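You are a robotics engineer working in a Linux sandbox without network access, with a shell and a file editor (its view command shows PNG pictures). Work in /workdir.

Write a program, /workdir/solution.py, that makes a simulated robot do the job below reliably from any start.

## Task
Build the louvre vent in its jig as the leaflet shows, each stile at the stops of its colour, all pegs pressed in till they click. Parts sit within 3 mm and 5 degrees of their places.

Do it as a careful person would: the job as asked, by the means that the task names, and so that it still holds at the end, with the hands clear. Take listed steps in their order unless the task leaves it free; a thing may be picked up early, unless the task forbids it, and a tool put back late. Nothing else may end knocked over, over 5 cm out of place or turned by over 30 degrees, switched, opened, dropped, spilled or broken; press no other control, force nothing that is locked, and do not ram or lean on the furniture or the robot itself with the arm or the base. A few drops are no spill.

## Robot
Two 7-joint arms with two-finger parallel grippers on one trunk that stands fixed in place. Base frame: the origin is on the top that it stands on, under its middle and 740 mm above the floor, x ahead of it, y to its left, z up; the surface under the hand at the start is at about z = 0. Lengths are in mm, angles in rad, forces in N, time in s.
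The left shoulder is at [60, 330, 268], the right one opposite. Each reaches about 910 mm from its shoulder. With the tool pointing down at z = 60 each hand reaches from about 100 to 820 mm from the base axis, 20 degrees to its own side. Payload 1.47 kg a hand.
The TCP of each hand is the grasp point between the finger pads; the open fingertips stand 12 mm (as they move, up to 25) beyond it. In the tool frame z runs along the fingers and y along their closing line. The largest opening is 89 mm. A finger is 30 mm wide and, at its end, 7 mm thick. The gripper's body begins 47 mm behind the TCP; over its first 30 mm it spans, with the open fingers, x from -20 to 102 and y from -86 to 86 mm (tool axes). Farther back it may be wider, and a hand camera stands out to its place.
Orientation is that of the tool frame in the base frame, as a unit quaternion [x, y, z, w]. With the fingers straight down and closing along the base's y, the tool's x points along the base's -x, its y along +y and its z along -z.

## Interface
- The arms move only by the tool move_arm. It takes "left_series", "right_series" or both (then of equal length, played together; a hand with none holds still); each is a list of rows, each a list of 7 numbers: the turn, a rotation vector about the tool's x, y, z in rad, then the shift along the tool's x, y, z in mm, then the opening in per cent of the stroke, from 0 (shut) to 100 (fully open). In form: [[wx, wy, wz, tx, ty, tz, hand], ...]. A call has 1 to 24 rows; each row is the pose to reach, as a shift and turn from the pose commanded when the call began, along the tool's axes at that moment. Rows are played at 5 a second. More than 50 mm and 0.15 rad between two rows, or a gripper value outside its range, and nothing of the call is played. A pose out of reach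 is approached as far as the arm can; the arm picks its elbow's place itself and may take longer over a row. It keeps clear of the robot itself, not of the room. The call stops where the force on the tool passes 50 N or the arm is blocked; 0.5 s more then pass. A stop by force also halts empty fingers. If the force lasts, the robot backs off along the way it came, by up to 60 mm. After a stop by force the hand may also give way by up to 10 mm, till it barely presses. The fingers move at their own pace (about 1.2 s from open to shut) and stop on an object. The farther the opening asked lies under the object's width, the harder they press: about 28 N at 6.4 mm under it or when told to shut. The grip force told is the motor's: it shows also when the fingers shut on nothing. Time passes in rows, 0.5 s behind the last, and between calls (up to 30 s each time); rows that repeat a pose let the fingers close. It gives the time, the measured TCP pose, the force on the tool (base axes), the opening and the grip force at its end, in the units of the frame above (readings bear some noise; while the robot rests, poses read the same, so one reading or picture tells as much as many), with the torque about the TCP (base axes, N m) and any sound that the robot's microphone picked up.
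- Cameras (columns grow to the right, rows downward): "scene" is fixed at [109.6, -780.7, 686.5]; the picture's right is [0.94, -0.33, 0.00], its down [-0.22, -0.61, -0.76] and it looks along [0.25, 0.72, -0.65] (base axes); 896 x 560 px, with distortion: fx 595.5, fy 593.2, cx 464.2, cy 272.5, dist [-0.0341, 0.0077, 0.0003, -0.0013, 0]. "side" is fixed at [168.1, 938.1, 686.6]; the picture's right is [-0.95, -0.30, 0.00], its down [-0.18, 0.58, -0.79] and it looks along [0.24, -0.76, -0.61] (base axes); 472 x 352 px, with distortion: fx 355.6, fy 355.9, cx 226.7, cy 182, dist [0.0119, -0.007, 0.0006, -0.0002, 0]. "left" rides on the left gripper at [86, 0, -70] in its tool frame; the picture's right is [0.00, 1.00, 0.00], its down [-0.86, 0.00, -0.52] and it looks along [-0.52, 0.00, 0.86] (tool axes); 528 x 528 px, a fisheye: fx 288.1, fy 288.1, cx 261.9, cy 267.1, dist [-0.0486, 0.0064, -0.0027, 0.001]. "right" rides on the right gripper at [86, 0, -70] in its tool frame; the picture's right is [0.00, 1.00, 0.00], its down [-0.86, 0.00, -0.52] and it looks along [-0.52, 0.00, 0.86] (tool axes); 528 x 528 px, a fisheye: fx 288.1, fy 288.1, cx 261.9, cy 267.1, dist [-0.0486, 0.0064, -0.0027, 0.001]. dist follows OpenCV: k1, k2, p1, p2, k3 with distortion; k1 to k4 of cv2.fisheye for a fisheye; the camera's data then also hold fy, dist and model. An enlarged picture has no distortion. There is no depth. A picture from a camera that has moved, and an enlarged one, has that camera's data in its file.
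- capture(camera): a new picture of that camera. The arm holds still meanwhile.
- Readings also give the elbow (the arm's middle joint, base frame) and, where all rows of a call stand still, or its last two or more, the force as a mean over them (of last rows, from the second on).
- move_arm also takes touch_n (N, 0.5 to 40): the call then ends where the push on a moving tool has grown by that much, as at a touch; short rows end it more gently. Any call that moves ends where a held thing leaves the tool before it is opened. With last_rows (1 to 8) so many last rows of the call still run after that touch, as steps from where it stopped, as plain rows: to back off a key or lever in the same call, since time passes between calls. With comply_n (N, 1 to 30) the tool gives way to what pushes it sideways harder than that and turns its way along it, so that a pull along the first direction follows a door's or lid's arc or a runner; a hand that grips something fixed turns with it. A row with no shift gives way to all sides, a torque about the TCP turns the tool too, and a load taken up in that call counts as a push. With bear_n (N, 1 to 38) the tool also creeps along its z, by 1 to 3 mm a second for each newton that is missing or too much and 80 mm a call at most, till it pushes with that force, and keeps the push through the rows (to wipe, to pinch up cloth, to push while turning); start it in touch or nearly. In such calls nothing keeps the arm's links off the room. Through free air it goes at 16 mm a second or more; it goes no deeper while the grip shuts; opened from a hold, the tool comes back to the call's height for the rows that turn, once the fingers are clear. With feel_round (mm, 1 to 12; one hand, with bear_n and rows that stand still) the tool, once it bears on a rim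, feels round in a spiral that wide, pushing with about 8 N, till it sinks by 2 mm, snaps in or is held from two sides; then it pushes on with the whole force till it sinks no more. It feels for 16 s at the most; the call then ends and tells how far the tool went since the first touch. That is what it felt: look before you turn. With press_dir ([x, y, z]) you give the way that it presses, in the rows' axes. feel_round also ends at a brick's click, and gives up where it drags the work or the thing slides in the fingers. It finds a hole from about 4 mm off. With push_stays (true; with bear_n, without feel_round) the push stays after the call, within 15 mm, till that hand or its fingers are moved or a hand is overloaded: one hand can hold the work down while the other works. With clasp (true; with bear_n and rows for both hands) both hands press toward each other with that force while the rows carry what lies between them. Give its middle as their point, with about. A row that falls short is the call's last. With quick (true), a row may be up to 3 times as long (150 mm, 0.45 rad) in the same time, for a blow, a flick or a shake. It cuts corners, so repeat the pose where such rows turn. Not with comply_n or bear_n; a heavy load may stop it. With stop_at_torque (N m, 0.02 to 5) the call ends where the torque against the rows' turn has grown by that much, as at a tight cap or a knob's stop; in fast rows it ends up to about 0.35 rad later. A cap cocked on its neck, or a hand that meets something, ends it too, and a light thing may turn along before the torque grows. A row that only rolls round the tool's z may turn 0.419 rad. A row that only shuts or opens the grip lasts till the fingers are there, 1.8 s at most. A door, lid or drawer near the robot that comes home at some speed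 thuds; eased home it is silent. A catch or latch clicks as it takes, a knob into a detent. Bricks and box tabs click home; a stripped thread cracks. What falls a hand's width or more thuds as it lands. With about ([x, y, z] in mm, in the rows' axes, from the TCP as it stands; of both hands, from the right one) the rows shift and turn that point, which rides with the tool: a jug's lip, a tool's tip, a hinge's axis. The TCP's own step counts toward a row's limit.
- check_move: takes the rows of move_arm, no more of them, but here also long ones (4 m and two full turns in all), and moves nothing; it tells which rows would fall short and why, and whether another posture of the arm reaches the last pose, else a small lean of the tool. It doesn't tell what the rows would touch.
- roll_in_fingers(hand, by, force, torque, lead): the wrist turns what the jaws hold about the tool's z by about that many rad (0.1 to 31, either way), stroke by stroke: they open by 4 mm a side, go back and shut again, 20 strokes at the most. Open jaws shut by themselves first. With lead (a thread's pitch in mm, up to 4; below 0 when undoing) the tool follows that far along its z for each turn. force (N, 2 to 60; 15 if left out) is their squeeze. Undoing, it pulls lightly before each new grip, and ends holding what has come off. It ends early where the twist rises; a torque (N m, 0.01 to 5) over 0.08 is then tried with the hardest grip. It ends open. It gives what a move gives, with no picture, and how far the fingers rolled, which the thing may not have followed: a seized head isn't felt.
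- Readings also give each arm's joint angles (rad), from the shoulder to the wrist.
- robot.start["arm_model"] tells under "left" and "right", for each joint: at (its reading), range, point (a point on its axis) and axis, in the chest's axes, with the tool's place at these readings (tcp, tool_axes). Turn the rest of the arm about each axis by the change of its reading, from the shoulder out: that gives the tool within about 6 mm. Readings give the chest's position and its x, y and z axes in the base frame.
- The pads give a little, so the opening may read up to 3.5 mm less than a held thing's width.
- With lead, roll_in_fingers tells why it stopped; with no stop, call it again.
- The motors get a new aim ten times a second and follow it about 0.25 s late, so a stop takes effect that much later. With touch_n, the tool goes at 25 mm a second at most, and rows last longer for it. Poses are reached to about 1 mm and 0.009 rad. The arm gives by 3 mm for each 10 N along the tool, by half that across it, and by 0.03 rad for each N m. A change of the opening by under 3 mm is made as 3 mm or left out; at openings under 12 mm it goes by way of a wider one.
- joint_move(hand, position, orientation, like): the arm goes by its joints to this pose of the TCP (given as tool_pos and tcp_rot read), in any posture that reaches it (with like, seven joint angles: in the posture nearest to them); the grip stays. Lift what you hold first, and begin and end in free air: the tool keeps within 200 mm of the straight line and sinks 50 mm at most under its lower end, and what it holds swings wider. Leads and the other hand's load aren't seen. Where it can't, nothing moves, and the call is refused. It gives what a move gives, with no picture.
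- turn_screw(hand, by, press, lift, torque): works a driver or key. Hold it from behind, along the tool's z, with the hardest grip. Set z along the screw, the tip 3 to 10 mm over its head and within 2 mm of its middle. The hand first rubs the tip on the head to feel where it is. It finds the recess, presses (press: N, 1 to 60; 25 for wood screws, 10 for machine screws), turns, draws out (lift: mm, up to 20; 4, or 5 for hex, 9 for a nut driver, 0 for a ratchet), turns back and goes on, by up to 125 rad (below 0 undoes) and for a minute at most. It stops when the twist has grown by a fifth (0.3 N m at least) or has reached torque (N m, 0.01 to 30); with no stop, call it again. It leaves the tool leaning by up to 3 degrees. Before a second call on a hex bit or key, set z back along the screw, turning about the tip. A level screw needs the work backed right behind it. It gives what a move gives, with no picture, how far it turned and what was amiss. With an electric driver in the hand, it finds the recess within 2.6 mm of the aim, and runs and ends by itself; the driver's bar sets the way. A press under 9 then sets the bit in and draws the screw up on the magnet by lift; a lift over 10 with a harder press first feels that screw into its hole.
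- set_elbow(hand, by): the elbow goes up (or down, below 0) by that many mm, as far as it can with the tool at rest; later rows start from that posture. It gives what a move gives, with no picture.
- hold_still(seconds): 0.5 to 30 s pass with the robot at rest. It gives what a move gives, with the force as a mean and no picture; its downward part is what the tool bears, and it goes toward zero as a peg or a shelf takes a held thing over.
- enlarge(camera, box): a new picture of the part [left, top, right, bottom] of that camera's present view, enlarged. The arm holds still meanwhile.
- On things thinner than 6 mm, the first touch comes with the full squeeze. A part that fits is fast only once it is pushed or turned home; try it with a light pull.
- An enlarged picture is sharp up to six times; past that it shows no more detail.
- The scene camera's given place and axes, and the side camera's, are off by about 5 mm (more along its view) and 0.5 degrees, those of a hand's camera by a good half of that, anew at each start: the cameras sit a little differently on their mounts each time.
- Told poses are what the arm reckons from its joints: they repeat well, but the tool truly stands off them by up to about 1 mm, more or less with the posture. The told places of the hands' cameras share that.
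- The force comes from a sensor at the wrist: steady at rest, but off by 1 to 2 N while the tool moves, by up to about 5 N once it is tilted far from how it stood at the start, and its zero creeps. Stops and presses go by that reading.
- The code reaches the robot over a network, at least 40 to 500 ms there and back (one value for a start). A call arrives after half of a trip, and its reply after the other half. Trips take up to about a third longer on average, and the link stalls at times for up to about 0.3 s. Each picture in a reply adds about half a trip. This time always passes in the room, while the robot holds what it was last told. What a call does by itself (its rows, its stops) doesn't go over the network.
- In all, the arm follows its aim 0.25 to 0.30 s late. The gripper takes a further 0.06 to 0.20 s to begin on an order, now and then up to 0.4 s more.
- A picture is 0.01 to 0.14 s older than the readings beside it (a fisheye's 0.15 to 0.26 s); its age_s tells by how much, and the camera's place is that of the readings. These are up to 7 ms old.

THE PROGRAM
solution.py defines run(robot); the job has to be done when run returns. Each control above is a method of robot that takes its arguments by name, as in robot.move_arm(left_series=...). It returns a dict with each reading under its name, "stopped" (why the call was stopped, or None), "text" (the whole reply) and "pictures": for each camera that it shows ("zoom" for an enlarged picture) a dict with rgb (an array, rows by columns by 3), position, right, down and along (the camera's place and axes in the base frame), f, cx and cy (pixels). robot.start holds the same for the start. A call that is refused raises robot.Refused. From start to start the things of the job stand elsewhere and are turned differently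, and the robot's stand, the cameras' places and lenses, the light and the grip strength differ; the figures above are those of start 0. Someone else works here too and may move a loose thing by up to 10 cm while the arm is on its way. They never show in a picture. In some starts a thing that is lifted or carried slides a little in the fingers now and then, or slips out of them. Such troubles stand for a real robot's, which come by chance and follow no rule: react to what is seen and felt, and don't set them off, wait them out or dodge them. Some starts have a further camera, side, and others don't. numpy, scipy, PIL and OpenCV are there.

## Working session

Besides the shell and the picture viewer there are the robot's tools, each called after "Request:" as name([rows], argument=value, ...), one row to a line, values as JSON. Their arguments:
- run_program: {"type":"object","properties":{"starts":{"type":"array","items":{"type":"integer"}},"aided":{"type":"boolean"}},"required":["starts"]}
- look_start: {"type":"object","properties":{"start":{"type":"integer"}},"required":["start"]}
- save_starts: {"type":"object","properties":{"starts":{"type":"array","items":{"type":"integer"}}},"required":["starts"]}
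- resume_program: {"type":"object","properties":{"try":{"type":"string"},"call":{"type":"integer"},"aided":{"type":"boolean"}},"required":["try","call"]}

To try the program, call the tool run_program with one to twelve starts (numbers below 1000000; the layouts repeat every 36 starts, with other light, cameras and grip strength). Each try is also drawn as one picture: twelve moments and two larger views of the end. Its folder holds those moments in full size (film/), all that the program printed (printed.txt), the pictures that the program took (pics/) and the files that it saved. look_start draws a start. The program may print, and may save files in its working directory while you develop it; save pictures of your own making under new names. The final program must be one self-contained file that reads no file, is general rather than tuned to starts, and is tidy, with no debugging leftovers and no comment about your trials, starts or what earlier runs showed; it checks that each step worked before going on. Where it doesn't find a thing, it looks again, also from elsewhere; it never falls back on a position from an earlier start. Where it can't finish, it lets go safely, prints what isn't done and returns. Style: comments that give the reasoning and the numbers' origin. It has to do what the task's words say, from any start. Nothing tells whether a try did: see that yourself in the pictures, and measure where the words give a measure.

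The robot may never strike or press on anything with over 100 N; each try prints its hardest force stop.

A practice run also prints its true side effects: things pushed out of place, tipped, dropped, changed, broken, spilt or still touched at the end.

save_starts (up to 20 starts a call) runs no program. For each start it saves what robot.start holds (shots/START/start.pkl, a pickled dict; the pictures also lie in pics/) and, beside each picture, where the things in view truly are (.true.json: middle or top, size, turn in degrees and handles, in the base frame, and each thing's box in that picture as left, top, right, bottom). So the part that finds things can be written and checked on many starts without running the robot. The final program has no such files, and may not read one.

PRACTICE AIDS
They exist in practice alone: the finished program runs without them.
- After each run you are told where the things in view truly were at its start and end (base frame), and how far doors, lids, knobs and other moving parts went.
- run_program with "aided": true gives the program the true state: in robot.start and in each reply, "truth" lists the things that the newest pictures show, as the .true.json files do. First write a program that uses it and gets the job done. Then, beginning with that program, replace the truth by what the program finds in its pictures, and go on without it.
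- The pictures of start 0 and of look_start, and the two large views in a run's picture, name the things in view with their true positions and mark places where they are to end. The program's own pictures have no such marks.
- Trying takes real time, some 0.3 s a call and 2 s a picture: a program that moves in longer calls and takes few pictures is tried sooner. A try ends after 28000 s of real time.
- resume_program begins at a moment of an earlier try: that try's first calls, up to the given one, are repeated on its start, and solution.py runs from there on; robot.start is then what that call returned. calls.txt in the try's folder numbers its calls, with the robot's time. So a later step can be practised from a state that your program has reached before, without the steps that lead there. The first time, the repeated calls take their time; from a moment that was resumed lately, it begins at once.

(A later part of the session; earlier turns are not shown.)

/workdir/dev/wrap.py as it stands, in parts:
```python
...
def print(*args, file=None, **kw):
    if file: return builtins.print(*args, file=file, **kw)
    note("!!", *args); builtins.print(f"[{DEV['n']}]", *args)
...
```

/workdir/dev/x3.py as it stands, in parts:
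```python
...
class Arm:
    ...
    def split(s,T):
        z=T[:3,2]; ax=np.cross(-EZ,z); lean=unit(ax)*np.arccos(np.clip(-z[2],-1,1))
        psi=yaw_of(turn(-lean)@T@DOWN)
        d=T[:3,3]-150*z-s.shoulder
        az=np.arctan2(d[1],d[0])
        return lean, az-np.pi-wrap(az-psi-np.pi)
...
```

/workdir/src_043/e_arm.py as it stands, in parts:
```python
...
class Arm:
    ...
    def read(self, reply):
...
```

View /tmp/m.png

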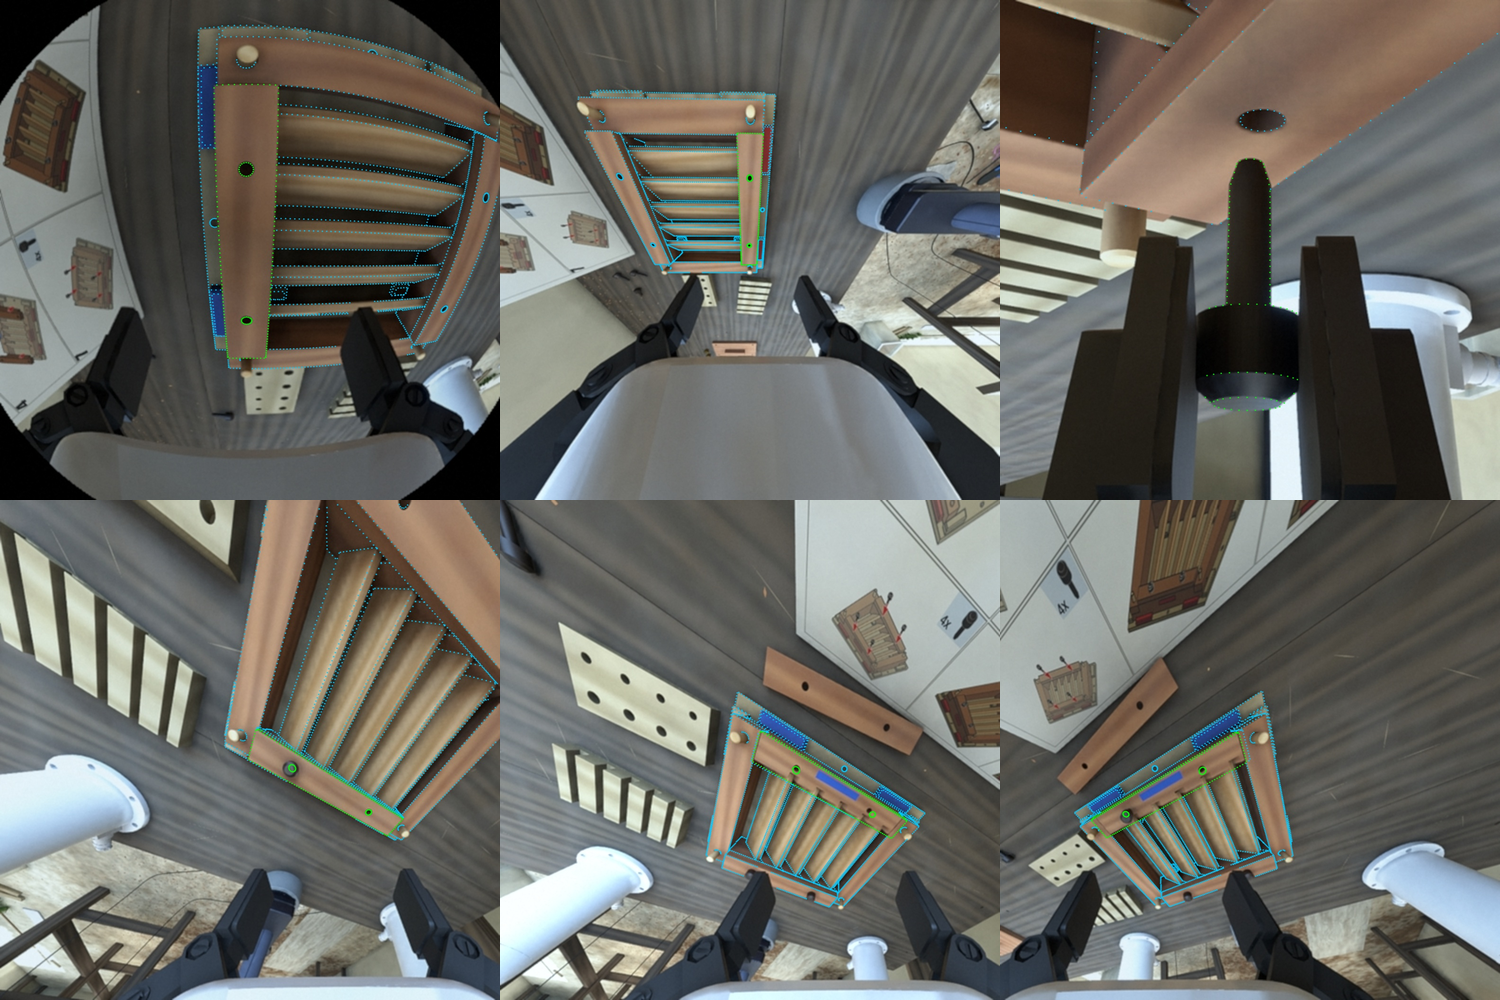

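```bash
cd /workdir && awk '$1+0>=706 && $1+0<=741' runs/043_start90/log.txt | cut -c1-190; cat dev/tr.py | head -30; cat dev/wrap.py | head -120
```

```text
706 move_arm left {'left_series': 3} 1.2s 1029.5 [487.1 434.   53.3] [ 0.   0.  -0.9] 22.8 [-0.58  0.3   0.45  2.23 -0.55  0.83 -0.75] None
707 check_move left {'left_series': 3} 0.4s every row is in reach
708 check_move left {'left_series': 2} 0.4s every row is in reach
709 check_move left {'left_series': 5} 0.3s every row is in reach
710 move_arm left {'left_series': 11} 2.4s 1033.7 [459.2 480.3 112.3] [0.9 0.3 0.2] 25.6 [-0.94  0.11  0.38  2.31  0.58  0.9  -1.95] None
711 move_arm left {'left_series': 8} 1.9s 1036.1 [446.1 500.5  76.8] [1.3 0.6 0.8] 25.6 [-1.09  0.3   0.32  2.29  0.89  1.02 -2.46] None
712 enlarge None {'camera': 'left', 'box': [209, 204, 312, 307]} 0.9s
713 move_arm left {'left_series': 4, 'touch_n': 6} 4.4s 1041.6 [475.  457.1  27.7] [0.9 0.6 1.3] 25.6 [-1.01  0.46  0.38  2.29  1.    0.87 -2.54] None
714 enlarge None {'camera': 'left', 'box': [193, 257, 330, 394]} 1.1s
715 move_arm left {'left_series': 1} 1.7s 1043.6 [474.9 457.2  27.9] [1.6 0.9 1. ] 15.6 [-1.01  0.45  0.38  2.29  1.    0.87 -2.54] None {'left_mean force': [1.51, 0.77, 1.03], 'right_mean f
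716 move_arm left {'left_series': 3} 1.7s 1044.9 [474.1 456.   62.5] [1.4 0.3 0.3] 15.6 [-1.02  0.35  0.38  2.31  0.99  0.94 -2.48] None
717 check_move left {'left_series': 21} 1.6s every row is in reach
718 move_arm left {'left_series': 11} 3.7s 1049.4 [317.4 294.2  95.8] [ 1.2  0.1 -0.4] 15.6 [-0.68 -0.42  0.48  2.84  0.8   1.03 -1.37] None
719 move_arm left {'left_series': 4} 2.1s 1051.0 [227.2 197.5 101. ] [ 1.1  0.  -0.4] 15.6 [-0.37 -0.9   0.74  2.99  0.95  1.31 -0.74] None
720 set_elbow left {'hand': 'left', 'by': 250} 1.5s 1052.4 [227.5 196.9 101.2] [ 0.7 -0.1 -0.4] 15.6 [ 0.02 -0.74  0.35  3.02  0.71  1.07 -0.54] None {'left hand out of reach, approached as 
721 move_arm left {'left_series': 3} 1.7s 1053.8 [233.5  89.9 118.3] [ 0.3 -0.3 -0.7] 15.6 [ 0.06 -0.4   0.64  2.7   0.71  1.05 -0.05] None
722 move_arm left {'left_series': 4} 2.2s 1055.3 [256.9 -35.9 132.8] [ 0.2 -0.3 -0.9] 15.6 [0.08 0.22 0.83 2.16 0.27 1.11 0.72] None
723 move_arm left {'left_series': 3} 1.8s 1056.7 [291.9 -38.4 119. ] [ 0.1 -0.4 -0.9] 15.6 [0.13 0.39 0.76 2.01 0.15 1.19 0.82] None
724 enlarge None {'camera': 'left', 'box': [183, 227, 339, 384]} 1.1s
725 move_arm left {'left_series': 1} 1.9s 1058.4 [291.5 -40.  112.7] [ 0.2 -0.4 -0.7] 15.6 [0.14 0.42 0.75 2.   0.14 1.19 0.83] None
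726 move_arm left {'left_series': 8, 'touch_n': 6} 10.0s 1060.8 [290.9 -39.6  92.8] [0.  1.1 3.3] 15.6 [0.16 0.46 0.73 2.02 0.12 1.14 0.83] None
727 move_arm left {'left_series': 1} 6.8s 1061.8 [290.8 -39.6  92.8] [0.1 0.9 2.5] 15.6 [0.16 0.46 0.73 2.02 0.12 1.14 0.83] None
728 move_arm left {'left_series': 1} 6.5s 1063.0 [291.2 -39.7  92.6] [ 0.2 -0.1 -0.2] 22.8 [0.16 0.46 0.73 2.02 0.12 1.14 0.83] None {'left_mean force': [0.4, 0.36, 0.84], 'right_mean force'
729 move_arm left {'left_series': 3} 3.5s 1064.3 [303.8 -39.9 113.4] [-0.1 -0.5 -1. ] 22.8 [0.15 0.44 0.73 1.96 0.12 1.21 0.82] None
730 enlarge None {'camera': 'left', 'box': [196, 233, 321, 359]} 0.9s
731 check_move left {'left_series': 2} 0.4s every row is in reach
732 check_move left {'left_series': 4} 0.2s every row is in reach
733 check_move left {'left_series': 3} 0.3s every row is in reach
734 move_arm left {'left_series': 11} 2.7s 1068.6 [275.3 -38.7 126.4] [ 0.4  0.  -0.4] 0.0 [ 0.27  0.01  0.77  2.35 -0.01  0.79  1.58] None
735 move_arm left {'left_series': 6, 'touch_n': 3} 3.0s 1070.5 [275.9 -38.7 107.3] [ 0.3  0.1 -0.3] 0.0 [ 0.28  0.06  0.76  2.37 -0.07  0.73  1.62] stopped in row 6 (left hand): the force on
736 move_arm left {'left_series': 10, 'bear_n': 22, 'comply_n': 1} 9.3s 1073.3 [276.  -38.5 100.1] [-0.7  1.3 21.7] 0.0 [ 0.28  0.08  0.76  2.38 -0.09  0.71  1.63] None {'left_mean force': [
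737 move_arm left {'left_series': 1} 3.0s 1074.2 [272.1 -34.1 123.8] [ 0.4  0.  -0.4] 0.0 [0.27 0.   0.77 2.36 0.   0.79 1.57] None
738 check_move left {'left_series': 1} 0.4s every row is in reach
739 check_move left {'left_series': 1} 0.2s every row is in reach
740 move_arm left {'left_series': 6} 1.2s 1076.8 [428.1  -2.4 191.5] [ 0.4  0.2 -0.4] 88.8 [ 0.15  0.15  0.61  2.   -0.11  1.03  1.34] None
741 enlarge None {'camera': 'left', 'box': [82, 16, 423, 358]} 0.7s
import sys,ast
run,name=sys.argv[1:3]; lo,hi=(int(a) for a in sys.argv[3:5]) if len(sys.argv)>3 else (0,10**6)
last=[]
for l in open(f'/workdir/runs/{run}/truth.txt'):
    n,rest=l.split(' ',1)
    cur=[tuple(round(float(v)) for v in c) for k,c in eval(rest.replace('np.float64','')) if name in k]
    new=[c for c in cur if all(max(abs(a-b) for a,b in zip(c,o))>1 for o in last)]
    if new and lo<=int(n)<=hi: print(n,new)
    last=(last+new)[-12:]

# ======== development wrapper ========
import pickle, base64, time, traceback, zlib
np.set_printoptions(precision=2, suppress=True, linewidth=220)
DEV = dict(n=0, shown=0)
def fmt(a):
    if isinstance(a, (float, np.floating)): return f"{a:.2f}"
    if isinstance(a, np.ndarray) and a.shape == (6,): return f"<{np.degrees(a[:3]).round(1)} {a[3:].round(1)}>"
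    return str(a).replace("\n", " / ")
NOTES = open("notes.txt", "w"); TRUTH = open("truth.txt", "w")
import builtins
def note(*args): builtins.print(f"[{DEV['n']}]", *map(fmt, args), file=NOTES, flush=True)
def print(*args, file=None, **kw):
    if file: return builtins.print(*args, file=file, **kw)
    note("!!", *args); builtins.print(f"[{DEV['n']}]", *args)
def show(view, things, tag):
    s = 2 if view.rgb.shape[0] < 600 else 1
    im = cv2.resize(view.rgb.astype(np.uint8), None, fx=s, fy=s, interpolation=cv2.INTER_CUBIC)
    for k, t in enumerate(things):
        _, px, *_ = drawn_edges(view, t.shape, t.place, things[0].solids(0.5) if k else ())
        for u in px: cv2.circle(im, tuple(np.round(((u + 0.5) * s - 0.5) * 16).astype(int)), 14, (0, 255, 0) if k == 0 else (0, 200, 255), -1, cv2.LINE_AA, 4)
    DEV['shown'] += 1
    if DEV.get('truth') and tag != 'found':
        o = DEV['job'].active.origin; m = apply(o, things[0].middle)
        c = [t for t in DEV['truth'] if things[0].shape.name.split()[-1] in t['name'] and 'centre' in t]
        if c:
            t = min(c, key=lambda t: np.linalg.norm(t['centre'] - m)); np.linalg.norm(t['centre'] - m) < 25 and note("      true-est", tag, ((t['centre'] - m) @ o[:3, :3]).round(1))
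    cv2.imwrite(f"o{DEV['n']:04d}_{tag}{DEV['shown'] if tag == 'found' else ''}.jpg", im[..., ::-1])
class Logged:
    def __init__(self, robot):
        self.r, self.start, self.Refused = robot, robot.start, robot.Refused
        self.log = open("log.txt", "w")
    def __getattr__(self, name):
        def call(**kw):
            DEV['n'] += 1
            t = time.time()
            try: r = getattr(self.r, name)(**kw)
            except self.Refused as e:
                print(DEV['n'], name, "REFUSED", e, file=self.log, flush=True); note("REFUSED", name, e); raise
            side = next((k[:-7] for k in kw if k.endswith("_series")), kw.get("hand"))
            out = [DEV['n'], name, side, {k: (len(v) if k.endswith("_series") else v) for k, v in kw.items()}, f"{time.time() - t:.1f}s"]
            if side and side + "_tool_pos" in r:
                out += [r['clock']] + [np.array(r[f"{side}_{k}"]) for k in ("tool_pos", "force", "finger_gap", "joint angles")] + [r['stopped']]
                extra = {k: v for k, v in r.items() if k not in self.start and k != 'truth' and 'joints allow' not in k}
                if extra: out.append(extra)
            elif name == "check_move": out.append(r['text'][:200])
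            if r.get('truth'): DEV['truth'] = r['truth']; print(DEV['n'], [(t['name'], list(t['centre'])) for t in r['truth'] if 'centre' in t], file=TRUTH, flush=True)
            print(*out, file=self.log, flush=True)
            return r
        return call
SHAPES = {s.name: s for s in globals().copy().values() if isinstance(s, Shape)}
def dump(job, k):
    st = dict(k=k, n=DEV['n'], active=job.active and job.active.side, things=[(t.shape.name, {a: b for a, b in vars(t).items() if a not in ('shape', 'views')}) for t in job.things],
              arms=[{a: b for a, b in vars(arm).items() if a not in ('robot', 'first_view', 'load')} for arm in job.both], back=job.back, working=[a.side for a in job.arms],
              first=[{a: b for a, b in job.both[0].robot.start['pictures'][s].items() if a != 'rgb'} for s in ('right', 'left')],
              start={a: b for a, b in job.both[0].robot.start.items() if a not in ('pictures', 'text', 'truth')})
    if job.lost: st['lost'] = [(t.shape.name, t.place, h) for t, h in job.lost]
    DEV['k'] = k
    pickle.dump(st, open(f"{'lost' if job.lost else 'state'}{k:02d}_{DEV['n']}.pkl", "wb"))
_fetch = Job.fetch
def fetch(self, shape, seat):
    if self.lost: dump(self, DEV['k'])
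    return _fetch(self, shape, seat)
Job.fetch = fetch
_sweep = Arm.sweep
def sweep(self, *poses, opening=None):
    if self.load and DEV.get('drop') is not None:
        path = self.between([self.aimed, *poses], 40, 0.12); k = max(1, int(DEV.pop('drop') * (len(path) - 2)))
        if k > 8: _sweep(self, *path[:k - 8])
        part = path[max(0, k - 8):k + 2]; rows = self.rows(part)
        for row in rows[self.side + '_series'][-3:]: row[6] = (self.width + 12) / FULL_GAP * 100
        self.read(self.robot.move_arm(**rows)); self.aim, self.trust = self.told, 0
        note("DROPPED", self.load.shape.name, to_six(self.tool @ inv(self.grip)))
        self.move(self.aimed, opening=0)
    return _sweep(self, *poses, opening=opening)
Arm.sweep = sweep
def run(robot):
    robot = Logged(robot); first = 0; real = robot.start
    if STATE:
        st = pickle.loads(zlib.decompress(base64.b64decode(STATE)))
        robot.start = dict(st['start'], text='', pictures={s: dict(p, rgb=np.zeros((528, 528, 3), np.uint8) + 60) for s, p in zip(('right', 'left'), st['first'])})
    job = DEV['job'] = Job(robot)
    if STATE:
        first, DEV['n'] = st['k'], st['n']
        job.back, job.arms = st['back'], [a for a in job.both if a.side in st['working']]
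        for arm, d in zip(job.both, st['arms']):
            vars(arm).update(d)
            if arm.side == st['active']: job.active = arm
        for name, d in st['things']:
            t = Thing(SHAPES[name], None); vars(t).update(d); job.things.append(t)
        if 'lost' in st:
            job.lost = [(Thing(SHAPES[name], place), hints) for name, place, hints in st['lost']]
            for arm in job.both:
                arm.read(real); arm.aim, arm.trust, arm.opening = arm.told, 0, arm.gap
    t0 = time.time()
    try:
        for k, (name, step) in enumerate(job.steps()):
            if k < first or any(s in name for s in SKIP): continue
            dump(job, k)
            if k >= LAST: break
            note("=====", k, name, f"{time.time() - t0:.0f}s")
            rng = np.random.default_rng([k, SEED, int(abs(robot.start['left_tool_pos'][0]) * 10)])
            DEV['drop'] = rng.uniform(0.05, 0.95) if rng.random() < DROP and any(s in name for s in DROPS) else None
            (job.attempt(name, step) if hasattr(job, 'attempt') else step())
        else:
            dump(job, k + 1); note("===== ALL DONE")
    except Exception:
        print(traceback.format_exc()[-500:])
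    if hasattr(job, 'finish') and LAST > 50: job.finish()
    print("end", k, name, f"{time.time() - t0:.0f}s", f"cpu {time.process_time():.0f}s")
```

```bash
cd /workdir && python3 - <<'E'
for l in open('runs/043_start90/truth.txt'):
    n,rest=l.split(' ',1)
    if 720<=int(n)<=731:
        print(n,[tuple(round(float(v)) for v in c) for k,c in eval(rest.replace('np.float64','')) if 'bead' in k])
E
cat > dev/jumps.py <<'E'
# things that jump while no hand is near them
import sys,glob,re,numpy as np
for run in sorted(glob.glob('/workdir/runs/0[34]*_start*')):
    try: T=open(run+'/truth.txt').read().splitlines(); L=open(run+'/log.txt').read().splitlines()
    except FileNotFoundError: continue
    hand={}
    for l in L:
        m=re.match(r'(\d+) move_arm (\w+) .*?s [\d.]+ \[([^\]]*)\] \[[^\]]*\] ([\d.]+)',l)
        if m: hand[int(m[1])]=(np.array(m[3].split(),float),float(m[4]))
    prev=None;pn=0;lasth=None
    for l in T:
        n,rest=l.split(' ',1); n=int(n)
        cur=[(k,np.array(c,float)) for k,c in eval(rest.replace('np.float64',''))]
        if prev and n in hand and [k for k,_ in cur]==[k for k,_ in prev]:
            for (k,c),(_,p) in zip(cur,prev):
                d=np.linalg.norm(c-p)
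                if 25<d<125 and lasth is not None and min(np.linalg.norm(p-hand[n][0]),np.linalg.norm(p-lasth[0]))>float(sys.argv[1]) and not any(np.linalg.norm(c-q)<3 for _,q in prev):
                    print(run[-12:],n,k,p.round(),c.round(),'hand',lasth[0].round(),lasth[1],'->',hand[n][0].round(),hand[n][1],'dist',np.linalg.norm(p-lasth[0]).round(),np.linalg.norm(p-hand[n][0]).round())
        prev=cur
        if n in hand: lasth=hand[n]
E
python3 dev/jumps.py 55 | cut -c1-200 | head -50
```

```text
720 [(274, 15, 58), (456, 14, 58)]
721 [(274, 15, 58), (456, 14, 58)]
722 [(274, 15, 58), (456, 14, 58)]
723 [(274, 15, 58), (456, 14, 58)]
724 [(274, 15, 58), (456, 14, 58)]
725 [(274, 15, 58), (456, 14, 58)]
726 [(274, 15, 58), (456, 14, 58)]
727 [(274, 15, 58), (456, 14, 58)]
728 [(274, 15, 58), (542, 47, 6)]
729 [(274, 15, 58), (542, 47, 6)]
730 [(274, 15, 58), (542, 47, 6)]
731 [(274, 15, 58), (542, 47, 6)]
/030_start36 332 louvre slat [249. 311.  36.] [248. 311.  70.] hand [322. 317.  54.] 44.4 -> [321. 317.  88.] 44.4 dist 75.0 89.0
/030_start36 335 louvre slat [419. 417.  96.] [486. 452.  41.] hand [483. 381. 111.] 44.4 -> [537. 404.  65.] 44.4 dist 75.0 123.0
/030_start36 336 louvre slat [486. 452.  41.] [486. 453.   6.] hand [537. 404.  65.] 44.4 -> [537. 404.  29.] 44.4 dist 74.0 71.0
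/030_start38 304 louvre slat [327.   8.  43.] [352. -11.  38.] hand [323. 183. 187.] 55.9 -> [359.   4. 128.] 55.9 dist 227.0 91.0
/030_start38 518 louvre slat [275. 244.  30.] [274. 242.  76.] hand [231. 233.  63.] 8.1 -> [231. 232. 113.] 8.1 dist 56.0 94.0
/030_start38 526 louvre slat [274. 242.  76.] [302. 131. 106.] hand [231. 232. 113.] 8.1 -> [268. 162. 140.] 8.1 dist 57.0 103.0
/030_start38 528 louvre slat [302. 131. 106.] [295.  46.  95.] hand [268. 162. 140.] 8.1 -> [314.  76. 140.] 8.1 dist 57.0 66.0
/030_start38 530 louvre slat [295.  46.  95.] [316.  17.  71.] hand [314.  76. 140.] 8.1 -> [360.  -8.  96.] 8.1 dist 58.0 85.0
/030_start38 566 louvre slat [ 277. -235.   79.] [ 276. -236.   20.] hand [ 320. -210.  105.] 8.1 -> [ 321. -211.   45.] 8.1 dist 56.0 61.0
/030_start38 841 louvre slat [256. 327.  30.] [256. 328.  80.] hand [308. 339.  57.] 8.1 -> [308. 339. 107.] 8.1 dist 60.0 94.0
/030_start38 853 louvre slat [402. -25. 101.] [ 413. -101.   76.] hand [353. -62. 111.] 8.1 -> [ 360. -124.  100.] 8.1 dist 62.0 107.0
/030_start38 855 louvre slat [ 413. -101.   76.] [358. -98.  78.] hand [ 360. -124.  100.] 8.1 -> [ 307. -123.  104.] 8.1 dist 63.0 112.0
/030_start38 863 blue-marked stile [456.  16.  32.] [481.  16.  39.] hand [ 307. -111.   90.] 15.9 -> [ 365. -112.   88.] 10.5 dist 204.0 166.0
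/030_start38 863 louvre slat [364.  15.  33.] [379.  36.  16.] hand [ 307. -111.   90.] 15.9 -> [ 365. -112.   88.] 10.5 dist 149.0 138.0
/030_start38 863 louvre slat [364.  51.  33.] [386.  19.  39.] hand [ 307. -111.   90.] 15.9 -> [ 365. -112.   88.] 10.5 dist 181.0 172.0
/030_start38 863 louvre slat [365.  87.  33.] [430.  85. 123.] hand [ 307. -111.   90.] 15.9 -> [ 365. -112.   88.] 10.5 dist 214.0 206.0
/030_start38 865 louvre slat [434.  83. 124.] [383.  57.  41.] hand [ 366. -107.   83.] 10.5 -> [364. -98.  72.] 0.0 dist 206.0 201.0
/030_start39 935 cover bead [222.  15.  58.] [129.  47.  14.] hand [245. -37. 105.] 15.6 -> [247. -41.  84.] 15.6 dist 74.0 66.0
/030_start41 156 blue-marked stile [ 409. -262.   21.] [ 408. -262.   55.] hand [ 469. -264.   42.] 32.1 -> [ 468. -264.   77.] 32.1 dist 63.0 81.0
/030_start42 142 blue-marked stile [ 310. -269.   20.] [ 310. -268.   54.] hand [ 368. -266.   43.] 32.0 -> [ 368. -265.   76.] 32.0 dist 62.0 81.0
/030_start42 339 louvre slat [363. -33.  48.] [370. -59.  71.] hand [322. -64.  77.] 8.1 -> [336. -97. 107.] 8.1 dist 59.0 91.0
/030_start42 342 louvre slat [ 199. -188.  110.] [ 192. -199.   44.] hand [ 250. -210.  139.] 8.1 -> [ 246. -216.   71.] 8.1 dist 63.0 67.0
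/030_start42 344 louvre slat [ 193. -198.   28.] [ 190. -207.    4.] hand [ 247. -215.   54.] 8.1 -> [ 246. -214.   54.] 14.7 dist 62.0 61.0
/030_start44 344 louvre slat [362. -33.  48.] [371. -58.  72.] hand [324. -63.  77.] 7.9 -> [340. -97. 107.] 7.9 dist 57.0 90.0
/030_start44 349 louvre slat [ 483. -367.   28.] [ 479. -361.    4.] hand [ 434. -392.   54.] 7.9 -> [ 434. -393.   54.] 14.8 dist 61.0 61.0
/030_start47 106 red-marked stile [ 275. -539.   20.] [ 274. -539.   55.] hand [ 342. -543.   44.] 31.9 -> [ 342. -543.   78.] 31.9 dist 72.0 89.0
/030_start47 110 red-marked stile [ 225. -334.   84.] [ 225. -334.   54.] hand [ 225. -401.  108.] 31.9 -> [ 225. -401.   78.] 31.9 dist 71.0 67.0
/030_start47 695 cover bead [330.  84.   6.] [329.  85.  41.] hand [411.  70.  29.] 31.9 -> [410.  70.  64.] 31.9 dist 85.0 99.0
/030_start47 699 cover bead [ 242. -226.  113.] [ 225. -333.  116.] hand [ 267. -303.  138.] 31.9 -> [ 225. -415.  138.] 31.9 dist 85.0 191.0
/030_start47 700 cover bead [ 225. -333.  116.] [ 226. -333.   67.] hand [ 225. -415.  138.] 31.9 -> [ 225. -415.   90.] 31.9 dist 85.0 86.0
/033_start41 162 blue-marked stile [ 408. -262.   20.] [ 409. -262.   55.] hand [ 468. -264.   42.] 32.1 -> [ 468. -264.   77.] 32.1 dist 64.0 83.0
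/033_start41 166 blue-marked stile [455.  15.  86.] [455.  14.  54.] hand [456. -45. 108.] 32.1 -> [456. -46.  76.] 32.1 dist 64.0 61.0
/033_start42 147 blue-marked stile [ 310. -269.   20.] [ 309. -268.   55.] hand [ 368. -266.   42.] 32.0 -> [ 368. -265.   77.] 32.0 dist 62.0 81.0
/033_start42 151 blue-marked stile [455.  12. 117.] [454.  12.  54.] hand [455. -45. 139.] 32.0 -> [454. -46.  76.] 32.0 dist 62.0 70.0
/033_start48 390 louvre slat [398. 112.  42.] [398. 111.  77.] hand [453.  87.  87.] 44.0 -> [453.  87. 121.] 44.0 dist 75.0 100.0
/033_start48 394 louvre slat [409. 456.  40.] [408. 456.   4.] hand [479. 455.  64.] 44.0 -> [479. 455.  28.] 44.0 dist 74.0 71.0
/037_start38 148 red-marked stile [ 379. -228.   20.] [ 379. -228.   55.] hand [ 438. -227.   43.] 32.1 -> [ 438. -227.   78.] 32.1 dist 63.0 82.0
/037_start38 151 red-marked stile [314. -94.  88.] [273.  13.  54.] hand [ 356. -136.  110.] 32.1 -> [273. -47.  76.] 32.1 dist 63.0 64.0
/037_start42 148 blue-marked stile [ 310. -268.   20.] [ 309. -268.   55.] hand [ 368. -264.   42.] 32.0 -> [ 367. -265.   77.] 32.0 dist 62.0 81.0
/037_start42 152 blue-marked stile [454.  13. 117.] [453.  13.  53.] hand [454. -45. 139.] 32.0 -> [453. -45.  76.] 32.0 dist 62.0 71.0
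/037_start47 106 red-marked stile [ 275. -539.   20.] [ 275. -539.   55.] hand [ 342. -543.   45.] 31.9 -> [ 342. -543.   80.] 31.9 dist 72.0 90.0
/037_start47 109 red-marked stile [ 225. -334.   85.] [ 225. -334.   55.] hand [ 225. -401.  110.] 31.9 -> [ 225. -401.   80.] 31.9 dist 72.0 67.0
/037_start47 625 cover bead [330.  85.   6.] [331.  85.  42.] hand [411.  70.  28.] 31.9 -> [411.  71.  64.] 31.9 dist 85.0 100.0
/037_start47 629 cover bead [ 242. -226.  113.] [ 225. -333.  117.] hand [ 268. -303.  138.] 31.9 -> [ 224. -415.  139.] 31.9 dist 85.0 192.0
/037_start47 630 cover bead [ 225. -333.  117.] [ 225. -334.   68.] hand [ 224. -415.  139.] 31.9 -> [ 225. -415.   90.] 31.9 dist 85.0 87.0
/037_start53 146 lapped rail [ 346. -314.   20.] [ 347. -345.   20.] hand [ 329. -253.   78.] 32.1 -> [ 354. -202.  141.] 0.0 dist 85.0 165.0
/037_start55 120 red-marked stile [ 321. -526.   20.] [ 321. -525.   55.] hand [ 388. -525.   44.] 32.0 -> [ 388. -524.   79.] 32.0 dist 71.0 90.0
/037_start55 1106 cover bead [326.  90.   6.] [325.  90.  41.] hand [408.  67.  30.] 32.0 -> [407.  67.  65.] 32.0 dist 89.0 103.0
/037_start55 1110 cover bead [ 243. -226.  112.] [ 226. -334.  115.] hand [ 268. -306.  138.] 32.0 -> [ 226. -418.  139.] 32.0 dist 88.0 195.0
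/037_start55 1111 cover bead [ 226. -334.  115.] [ 226. -333.   68.] hand [ 226. -418.  139.] 32.0 -> [ 226. -418.   92.] 32.0 dist 87.0 87.0
```

```bash
cd /workdir && cat src/c_vision.py src/d_find.py
```

```text
# ---------------------------------------------------------------------------------------------
# Measuring: a shape's edges are drawn into a picture and pulled onto the edges seen there
# ---------------------------------------------------------------------------------------------

class View:
    """A picture from a hand camera, with the camera's pose put right by its calibration."""

    def __init__(self, picture, world, mount, blockers, tint):
        self.rgb = np.asarray(picture["rgb"], np.float32)
        # Edges are sought in a log-like scale, so that they count alike in light and in shade.
        self.log = np.log(self.rgb + 25)
        axes = np.array([picture["right"], picture["down"], picture["along"]], float).T
        left, _, right = np.linalg.svd(axes)
        self.told = pose(picture["position"], left @ right)
        self.frame = world @ self.told @ mount
        self.focal = np.array([picture["f"], picture.get("fy") or picture["f"]], float)
        self.centre = np.array([picture["cx"], picture["cy"]], float)
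        self.fisheye = picture["dist"] if picture.get("model") == "fisheye" else None
        self.blockers, self.tint = list(blockers), tint

    @property
    def eye(self):
        return self.frame[:3, 3]

    def bend(self, angle):
        return angle * np.polyval([*self.fisheye[::-1], 1], angle ** 2)

    def project(self, local):
        """Pixels of points given in the camera's own frame."""
        if self.fisheye is None:
            plane = local[..., :2] / np.maximum(local[..., 2:], 1e-3)
        else:
            off = np.maximum(np.hypot(local[..., 0], local[..., 1]), 1e-9)
            angle = np.minimum(np.arctan2(off, local[..., 2]), 1.5)
            plane = local[..., :2] * (self.bend(angle) / off)[..., None]
        return plane * self.focal + self.centre

    def pixels(self, points):
        return self.project(apply(inv(self.frame), points))

    def inside(self, pixels, margin=3):
        height, width = self.rgb.shape[:2]
        within = ((pixels >= margin) & (pixels < (width - margin, height - margin))).all(-1)
        if self.fisheye is not None:
            within &= np.linalg.norm((pixels - self.centre) / self.focal, axis=-1) < FISHEYE_RIM
        return within

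    def sees(self, points):
        """Which points lie in the picture and are not behind the robot's own hand."""
        return self.inside(self.pixels(points)) & ~hidden(points, self.eye, self.blockers)

    def brightness(self, points):
        return self.sample(self.rgb, self.pixels(points)).mean(-1)

    def sample(self, image, pixels):
        grid = pixels.reshape(len(pixels), -1, 2).astype(np.float32)
        values = cv2.remap(image, grid, None, cv2.INTER_LINEAR, borderMode=cv2.BORDER_REPLICATE)
        return values.reshape(*pixels.shape[:-1], -1)


def hidden(points, eye, boxes):
    """Which points have one of the boxes (pose, half sizes) between them and the eye."""
    behind = np.zeros(points.shape[:-1], bool)
    for box, half in boxes:
        start, end = apply(inv(box), points), apply(inv(box), eye)
        way = end - start
        way[np.abs(way) < 1e-9] = 1e-9
        low, high = (-half - start) / way, (half - start) / way
        enter, leave = np.minimum(low, high).max(-1), np.maximum(low, high).min(-1)
        behind |= (enter < leave) & (leave > 0) & (enter < 1)
    return behind


def edge_candidates(view, pixels, tangents, reach):
    """For each pixel, the three strongest edges across its tangent: offsets and strengths."""
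    normals = tangents[:, ::-1] * (1, -1)
    across = np.arange(-np.ceil(reach) - 3, np.ceil(reach) + 3.1, 0.5)
    grid = (pixels[:, None, None] + across[None, :, None, None] * normals[:, None, None]
            + np.arange(-2, 2.1)[None, None, :, None] * tangents[:, None, None])
    profile = view.sample(view.log, grid).mean(2)
    slope = np.linalg.norm(ndimage.gaussian_filter1d(profile, 1.6, axis=1, order=1), axis=2) * 2
    before, here, after = slope[:, 4:-6], slope[:, 5:-5], slope[:, 6:-4]
    peaks = np.where((here >= before) & (here > after), here, 0)
    offsets = across[5:-5] + 0.25 * (before - after) / np.minimum(before - 2 * here + after, -1e-9)
    best = np.argsort(-peaks, axis=1)[:, :3]
    peaks = np.take_along_axis(peaks, best, 1)
    offsets = np.where(peaks > 0, np.take_along_axis(offsets, best, 1), 0)
    # Wood grain and noise stay under 0.02 a pixel; true edges mostly reach 0.06 and more.
    return normals, offsets, peaks ** 2 / (peaks ** 2 + 0.04 ** 2)


def drawn_edges(view, shape, place, others):
    """The shape's edge points that the view shows: the points, their pixels and tangents."""
    points, tangents = shape.edges(apply(inv(place), view.eye))
    world = apply(place, points)
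    pixels = view.pixels(world)
    along = view.pixels(apply(place, points + 0.1 * tangents)) - pixels
    scale = view.focal[0] / np.linalg.norm(world - view.eye, axis=1)
    keep = (view.sees(world) & ~hidden(world, view.eye, others)
            & (np.linalg.norm(along, axis=1) > 0.03 * scale))
    return points[keep], pixels[keep], unit(along[keep]), scale[keep], np.abs(tangents[keep] @ shape.axis) > 0.9


def edge_marks(view, pixels, tangents, width):
    """How well an edge shows within about width pixels of each pixel, 0 to 1."""
    if not len(pixels):
        return np.zeros(0)
    _, offsets, strengths = edge_candidates(view, pixels, tangents, 2.5 * width.max())
    return (strengths * np.exp(-0.5 * (offsets / width[:, None]) ** 2)).max(1)


def share_of(marks, lengthwise):
    """A bar that has slid along itself still has its long edges, so its cross edges count as much."""
    groups = [group for group in (marks[lengthwise], marks[~lengthwise]) if len(group) > 5]
    return np.mean([group.mean() for group in groups]) if groups else 0.0


def overshoot(view, shape, place, others):
    """1 where a face that should be plain is cut by a step: the thing ends short of its drawing."""
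    pairs = apply(place, shape.plain)
    shown = (view.sees(pairs) & ~hidden(pairs, view.eye, [*others, *shape.solids(place, -0.25)])).all(1)
    if not shown.any():
        return 0.0
    ends = view.sample(view.log, view.pixels(pairs[shown])).mean(-1)
    return np.clip((np.abs(ends[:, 0] - ends[:, 1]).max() - 0.2) / 0.2, 0, 1)


def fit(views, shape, guess, spread, reach=3.0, others=()):
    """Pose of a shape, and the share of its visible edges that were found (0 to 1).

    spread is how far the pose may be off the guess (three turns and three shifts in the shape's
    axes), reach how far from the drawn edges to look (mm). The pull narrows round by round, so
    that a strong edge nearby draws the shape in at first, but does not bias the result.
    """
    spread = np.maximum(np.asarray(spread, float), 1e-6)
    steps = np.array([1e-4] * 3 + [1e-2] * 3)
    six = np.zeros(6)
    for narrow in (1.0, 0.5, 0.2, 0.0):
        found, lengthwise = [], []
        for view in views:
            points, pixels, tangents, scale, along = drawn_edges(view, shape, guess @ from_six(six), others)
            if len(points):
                lengthwise.append(along)
                width = np.maximum(0.6 * reach * narrow * scale, 0.9)
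                normals, offsets, strengths = edge_candidates(view, pixels, tangents, 2.5 * width.max())
                levels = (pixels * normals).sum(1)[:, None] + offsets
                found.append((view, points, normals, levels, strengths, width[:, None]))
        if sum(len(entry[1]) for entry in found) < 12:
            return guess, 0.0
        for _ in range(5):
            matrix, vector, marks = np.diag(spread ** -2.0), -six / spread ** 2, []
            places = [guess @ from_six(six + step) for step in (0 * six, *np.diag(steps))]
            for view, points, normals, levels, strengths, width in found:
                back = inv(view.frame)
                drawn = np.array([(view.project(apply(back @ place, points)) * normals).sum(1)
                                  for place in places])
                slopes = (drawn[1:] - drawn[0]).T / steps
                misses = levels - drawn[0][:, None]
                pulls = strengths * np.exp(-0.5 * (misses / width) ** 2)
                miss = np.take_along_axis(misses, pulls.argmax(1)[:, None], 1)[:, 0]
                weight = pulls.max(1) / width[:, 0] ** 2
                matrix += slopes.T @ (slopes * weight[:, None])
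                vector += slopes.T @ (miss * weight)
                marks.append(pulls.max(1))
            six = six + np.linalg.solve(matrix, vector)
    place, share = guess @ from_six(six), share_of(np.concatenate(marks), np.concatenate(lengthwise))
    return place, share * (1 - 0.4 * np.mean([overshoot(view, shape, place, others) for view in views]))


def best_fit(views, shape, guesses, spread, reach, others=(), enough=0.8):
    """The best fit from several guesses. The earlier ones are likelier, so a later one has to be
    clearly better, and is not even tried once a fit is good enough."""
    best = None
    for guess in guesses:
        result = fit(views, shape, guess, spread, reach, others)
        if best is None or result[1] > best[1] + 0.03:
            best = result
        if best[1] > enough:
            break
    return best

# ---------------------------------------------------------------------------------------------
# Finding: a picture is laid flat at the height of a part's top, and searched for that top
# ---------------------------------------------------------------------------------------------

def bench_tint(rgb):
    """A first guess at the bench's colour in a picture from above it: the darker third of the middle."""
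    pixels = np.asarray(rgb, float)[40:280, 100:430].reshape(-1, 3)
    return np.median(pixels[pixels.sum(1) <= np.percentile(pixels.sum(1), 35)], axis=0)


def ramp(values, zero, one):
    return np.clip((values - zero) / (one - zero), 0, 1)


def upward(place):
    """Which of a thing's own axes, with its sign, is nearest to pointing up."""
    k = np.abs(place[2, :3]).argmax()
    return np.eye(3)[k] * np.sign(place[2, k])


class Plan:
    """What a view shows of the level z around a point, as a map of edges and colours."""

    BEARINGS = 12

    def __init__(self, view, centre, radius, z, grain):
        self.z, self.grain, self.eye, self.centre = z, grain, view.eye, np.array([*centre[:2], 0.0])
        ticks = np.arange(-radius, radius, grain)
        self.corner = np.array(centre[:2], float) - radius
        x, y = np.meshgrid(ticks + centre[0], ticks + centre[1], indexing="ij")
        points = np.stack([x, y, 0 * x + z], -1)
        self.seen = view.sees(points)
        fine = view.focal[0] * grain / max(view.eye[2] - z, 50)      # picture pixels to a cell
        self.rgb = view.sample(cv2.GaussianBlur(view.rgb, (0, 0), max(0.4 * fine, 0.3)), view.pixels(points))
        self.colours = self.colour_maps(view.tint)

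    def colour_maps(self, tint):
        """How well each cell has each colour. Ratios to the bench's take out the camera's cast."""
        red, green, blue = np.moveaxis(np.log((cv2.GaussianBlur(self.rgb, (0, 0), 0.8) + 2) / tint), -1, 0)
        warm, yellow, light = red - green, green - blue, (red + green + blue) / 3

        def disc(size):
            return cv2.getStructuringElement(cv2.MORPH_ELLIPSE, (int(size / self.grain) | 1,) * 2)

        floor = np.percentile(light[self.seen], 20) if self.seen.any() else 0
        # The bench's own brightness near each cell: a mean over the cells that are about as dark.
        bench = (self.seen & (np.abs(light - floor) < 0.35)).astype(np.float32)
        total, weight = (cv2.GaussianBlur(values, (0, 0), 20 / self.grain) for values in (light * bench, bench))
        shade = (total + 0.01 * floor) / (weight + 0.01) - light
        maps = {
            "red": ramp(warm, 0.4, 0.6),
            "blue": ramp(yellow, -0.25, -0.45),
            "brown": ramp(warm, 0.09, 0.17) * ramp(warm, 0.6, 0.45) * ramp(yellow, 0.0, 0.08),
            "tan": ramp(warm, 0.13, 0.07) * ramp(yellow, -0.02, 0.05) * ramp(light - floor, 0.2, 0.45),
            "pale": ramp(warm, 0.3, 0.22) * ramp(yellow, 0.04, 0.13) * ramp(light - floor, 0.4, 0.7),
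            "white": ramp(yellow, 0.06, 0.0) * ramp(yellow, -0.4, -0.3) * ramp(light - floor, 0.3, 0.6),
            "bench": ramp(light - floor, 0.45, 0.3),
            "dark": ramp(cv2.morphologyEx(light, cv2.MORPH_BLACKHAT, disc(16)), 0.1, 0.3),
            # A black peg has a highlight along its middle, so its flanks and shadow count for it.
            "black": cv2.dilate(ramp(shade, 0.03, 0.2) * ramp(warm, 0.2, 0.1) * ramp(yellow, -0.45, -0.3), disc(12)),
        }
        return {name: (values * self.seen).astype(np.float32) for name, values in maps.items()}

    def edge_maps(self):
        """For each bearing of an edge's normal, how strong such an edge is in or next to a cell."""
        log = cv2.GaussianBlur(np.log(self.rgb + 25), (0, 0), 0.8)
        dx, dy = np.gradient(log, axis=(0, 1))
        xx, xy, yy = (dx * dx).sum(-1), (dx * dy).sum(-1), (dy * dy).sum(-1)
        inner = ndimage.binary_erosion(self.seen, iterations=3)
        maps = []
        for angle in np.arange(self.BEARINGS) * np.pi / self.BEARINGS:
            power = np.maximum((xx - yy) * np.cos(2 * angle) + 2 * xy * np.sin(2 * angle), 0)
            strength = (power / (power + 0.06 ** 2) * inner).astype(np.float32)
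            maps.append(cv2.GaussianBlur(cv2.dilate(strength, np.ones((2, 2))), (0, 0), 0.8))
        return maps

    def cast(self, points, eye):
        """Where points appear on this level."""
        return eye + (points - eye) * (self.z - eye[2]) / (points - eye)[..., 2:]

    def cells(self, points):
        return np.round((points[..., :2] - self.corner) / self.grain).astype(int)

    def outline(self, shape, place):
        """The shape's edges near this level, as the eye would see them in the middle of the plan:
        where they fall on the level, and the bearings of their normals."""
        points, tangents = shape.edges(apply(inv(place), self.eye - self.centre))
        ends = apply(place, np.array([points, points + tangents]))
        ends = ends[:, (np.abs(ends[0, :, 2] - self.z) < 9.5) & (np.abs(ends[1, :, 2] - ends[0, :, 2]) < 0.8)]
        points, ahead = self.cast(ends[:, ::max(1, ends.shape[1] // 70)], self.eye - self.centre)
        normals = np.arctan2(*(ahead - points).T[1::-1]) + np.pi / 2
        return points, np.round(normals / np.pi * self.BEARINGS).astype(int) % self.BEARINGS

    def patches(self, shape, place):
        """The shape's patches that lie near this level, or would if it were not tilted."""
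        if isinstance(shape, Peg) and place[2, 2] > 0.9:
            return [(shape.colour, apply(place, [shape.length * EZ]))]
        above = apply(place, shape.middle)[2] - self.z
        return [(colour, apply(place, spots)) for colour, spots in shape.patches
                if abs(above + (spots.mean(0) - shape.middle) @ upward(place)) < 12]

    def search(self, shape, rest, yaw_step):
        """Places of a shape that lies as in the pose rest but for x, y and yaw, the likeliest first."""
        patches = [(colour, spots[::1 + len(spots) // 8]) for colour, spots in self.patches(shape, rest)]
        size, pad = len(self.seen), int((shape.radius + 40) / self.grain)
        edges = [np.pad(values, pad) for values in self.edge_maps()]
        colours = {colour: np.pad(self.colours[colour], pad) for colour, _ in patches}

        def mean_over(maps, spots):
            total = np.zeros((size, size), np.float32)
            for values, (i, j) in zip(maps, np.round(spots[:, :2] / self.grain).astype(int) + pad):
                total += values[i:i + size, j:j + size]
            return total / max(len(spots), 1)

        best, best_yaw = np.zeros((size, size), np.float32), np.zeros((size, size))
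        upright = shape.symmetric and abs(rest[2, 2]) > 0.9
        for yaw in np.arange(0, 2 * np.pi if not upright else yaw_step if isinstance(shape, Peg) else np.pi, yaw_step):
            spin = turn(EZ, yaw)
            points, bearings = self.outline(shape, spin @ rest)
            score = mean_over([edges[k] for k in bearings], points)
            score *= 0.1 + sum(mean_over(itertools.repeat(colours[colour]), apply(spin, spots))
                               for colour, spots in patches) / max(len(patches), 1)
            best_yaw[score > best] = yaw
            best = np.maximum(best, score)
        body = shape.body(2.0)
        while best.max() > 0.12:
            i, j = np.unravel_index(best.argmax(), best.shape)
            place = flat(*(self.corner + self.grain * np.array([i, j])), 0, best_yaw[i, j]) @ rest
            yield place
            for a, b in np.unique(np.vstack([self.cells(apply(place, body)), (i, j)]), axis=0):
                best[max(a - 2, 0):max(a + 3, 0), max(b - 2, 0):max(b + 3, 0)] = 0

    def looks_like(self, shape, place, over=min):
        """How well the patches that are in sight have their colours: the worst of them, 0 to 1."""
        patches, marks = self.patches(shape, place), []
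        for colour, spots in patches:
            i, j = np.clip(self.cells(self.cast(spots, self.eye)), 0, len(self.seen) - 1).T
            if self.seen[i, j].mean() > 0.5:
                marks.append(self.colours[colour][i, j][self.seen[i, j]].mean())
        return over(marks) if len(marks) > 0.45 * len(patches) else 0.0
```

```bash
cd /workdir && cat > dev/jumps.py <<'E'
# things that jump sideways although no hand holds them
import sys,glob,re,numpy as np
seen=set()
for run in sorted(glob.glob('/workdir/runs/0[34]*_start*')):
    try: T=open(run+'/truth.txt').read().splitlines(); L=open(run+'/log.txt').read().splitlines()
    except FileNotFoundError: continue
    hand={}
    for l in L:
        m=re.match(r'(\d+) move_arm (\w+) .*?s ([\d.]+) \[([^\]]*)\] \[[^\]]*\] ([\d.]+)',l)
        if m: hand[int(m[1])]=(np.array(m[4].split(),float),float(m[5]),float(m[3]))
    prev=None;lasth=None;known=[]
    for l in T:
        n,rest=l.split(' ',1); n=int(n)
        cur=[(k,np.array(c,float)) for k,c in eval(rest.replace('np.float64',''))]
        if prev and n in hand and lasth is not None:
            gone=[(k,p) for k,p in prev if not any(k==j and np.linalg.norm(c-p)<12 for j,c in cur)]
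            new=[(k,c) for k,c in cur if not any(k==j and np.linalg.norm(c-p)<12 for j,p in known)]
            for k,p in gone:
                for j,c in new:
                    rest_z=any(abs(c[2]-z)<1 for z in (4,5,6,8,20,30,35,27)) 
                    if j==k and 20<np.linalg.norm((c-p)[:2])<110 and rest_z and p[2]<60 and (abs(c[2]-p[2])<1 or np.linalg.norm(p-lasth[0])>100):
                        print(run[-12:],n,int(hand[n][2]),'s',k[:12],p.round(),c.round(),'gap',lasth[1],hand[n][1],'dist',np.linalg.norm(p-lasth[0]).round(),np.linalg.norm(p-hand[n][0]).round())
        prev=cur; known=[q for q in known if not any(q[0]==k and np.linalg.norm(q[1]-c)<3 for k,c in cur)][-80:]+cur
        if n in hand: lasth=hand[n]
E
python3 dev/jumps.py | cut -c1-150 | head -50
```

```text
/030_start40 140 179 s blue-marked  [ 422. -267.   20.] [ 468. -288.   20.] gap 46.4 46.8 dist 92.0 43.0
/033_start36 452 680 s lapped rail [ 366. -413.   20.] [ 429. -439.   20.] gap 43.5 43.5 dist 102.0 43.0
/033_start37 138 194 s blue-marked  [ 347. -257.   20.] [ 300. -281.   20.] gap 46.1 46.1 dist 93.0 42.0
/033_start38 428 702 s louvre slat [366.  49.  38.] [365. -21.  35.] gap 44.3 14.0 dist 122.0 93.0
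/033_start38 428 702 s louvre slat [364.  87.  37.] [365. -21.  35.] gap 44.3 14.0 dist 146.0 125.0
/033_start39 426 548 s lapped rail [ 396. -431.   20.] [ 475. -438.   20.] gap 44.4 44.4 dist 102.0 43.0
/033_start43 430 630 s lapped rail [ 284. -416.   20.] [ 352. -450.   20.] gap 43.7 44.0 dist 103.0 47.0
/037_start38 120 141 s red-marked s [ 330. -199.   20.] [ 379. -227.   20.] gap 46.4 46.4 dist 91.0 42.0
/037_start53 146 214 s lapped rail [ 346. -314.   20.] [ 347. -345.   20.] gap 32.1 0.0 dist 85.0 165.0
/040_start52 565 835 s cover bead [224. 466.   6.] [171. 459.   6.] gap 45.5 46.0 dist 91.0 30.0
/040_start55 99 118 s red-marked s [ 321. -526.   20.] [ 254. -527.   20.] gap 46.4 46.4 dist 126.0 71.0
/040_start75 120 166 s red-marked s [ 291. -184.   20.] [ 236. -209.   20.] gap 45.6 45.6 dist 131.0 93.0
/040_start79 123 146 s red-marked s [ 321. -176.   20.] [ 349. -187.   20.] gap 46.4 46.4 dist 91.0 43.0
/040_start88 409 601 s lapped rail [ 269. -262.   20.] [ 325. -289.   20.] gap 43.9 43.9 dist 107.0 48.0
/043_start76 146 169 s blue-marked  [ 422. -267.   20.] [ 369. -209.   20.] gap 46.5 46.5 dist 91.0 35.0
/043_start85 166 221 s blue-marked  [ 358. -245.   20.] [ 379. -182.   20.] gap 46.3 46.3 dist 93.0 23.0
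/043_start90 728 1063 s cover bead [456.  14.  58.] [542.  47.   6.] gap 15.6 22.8 dist 177.0 177.0
```

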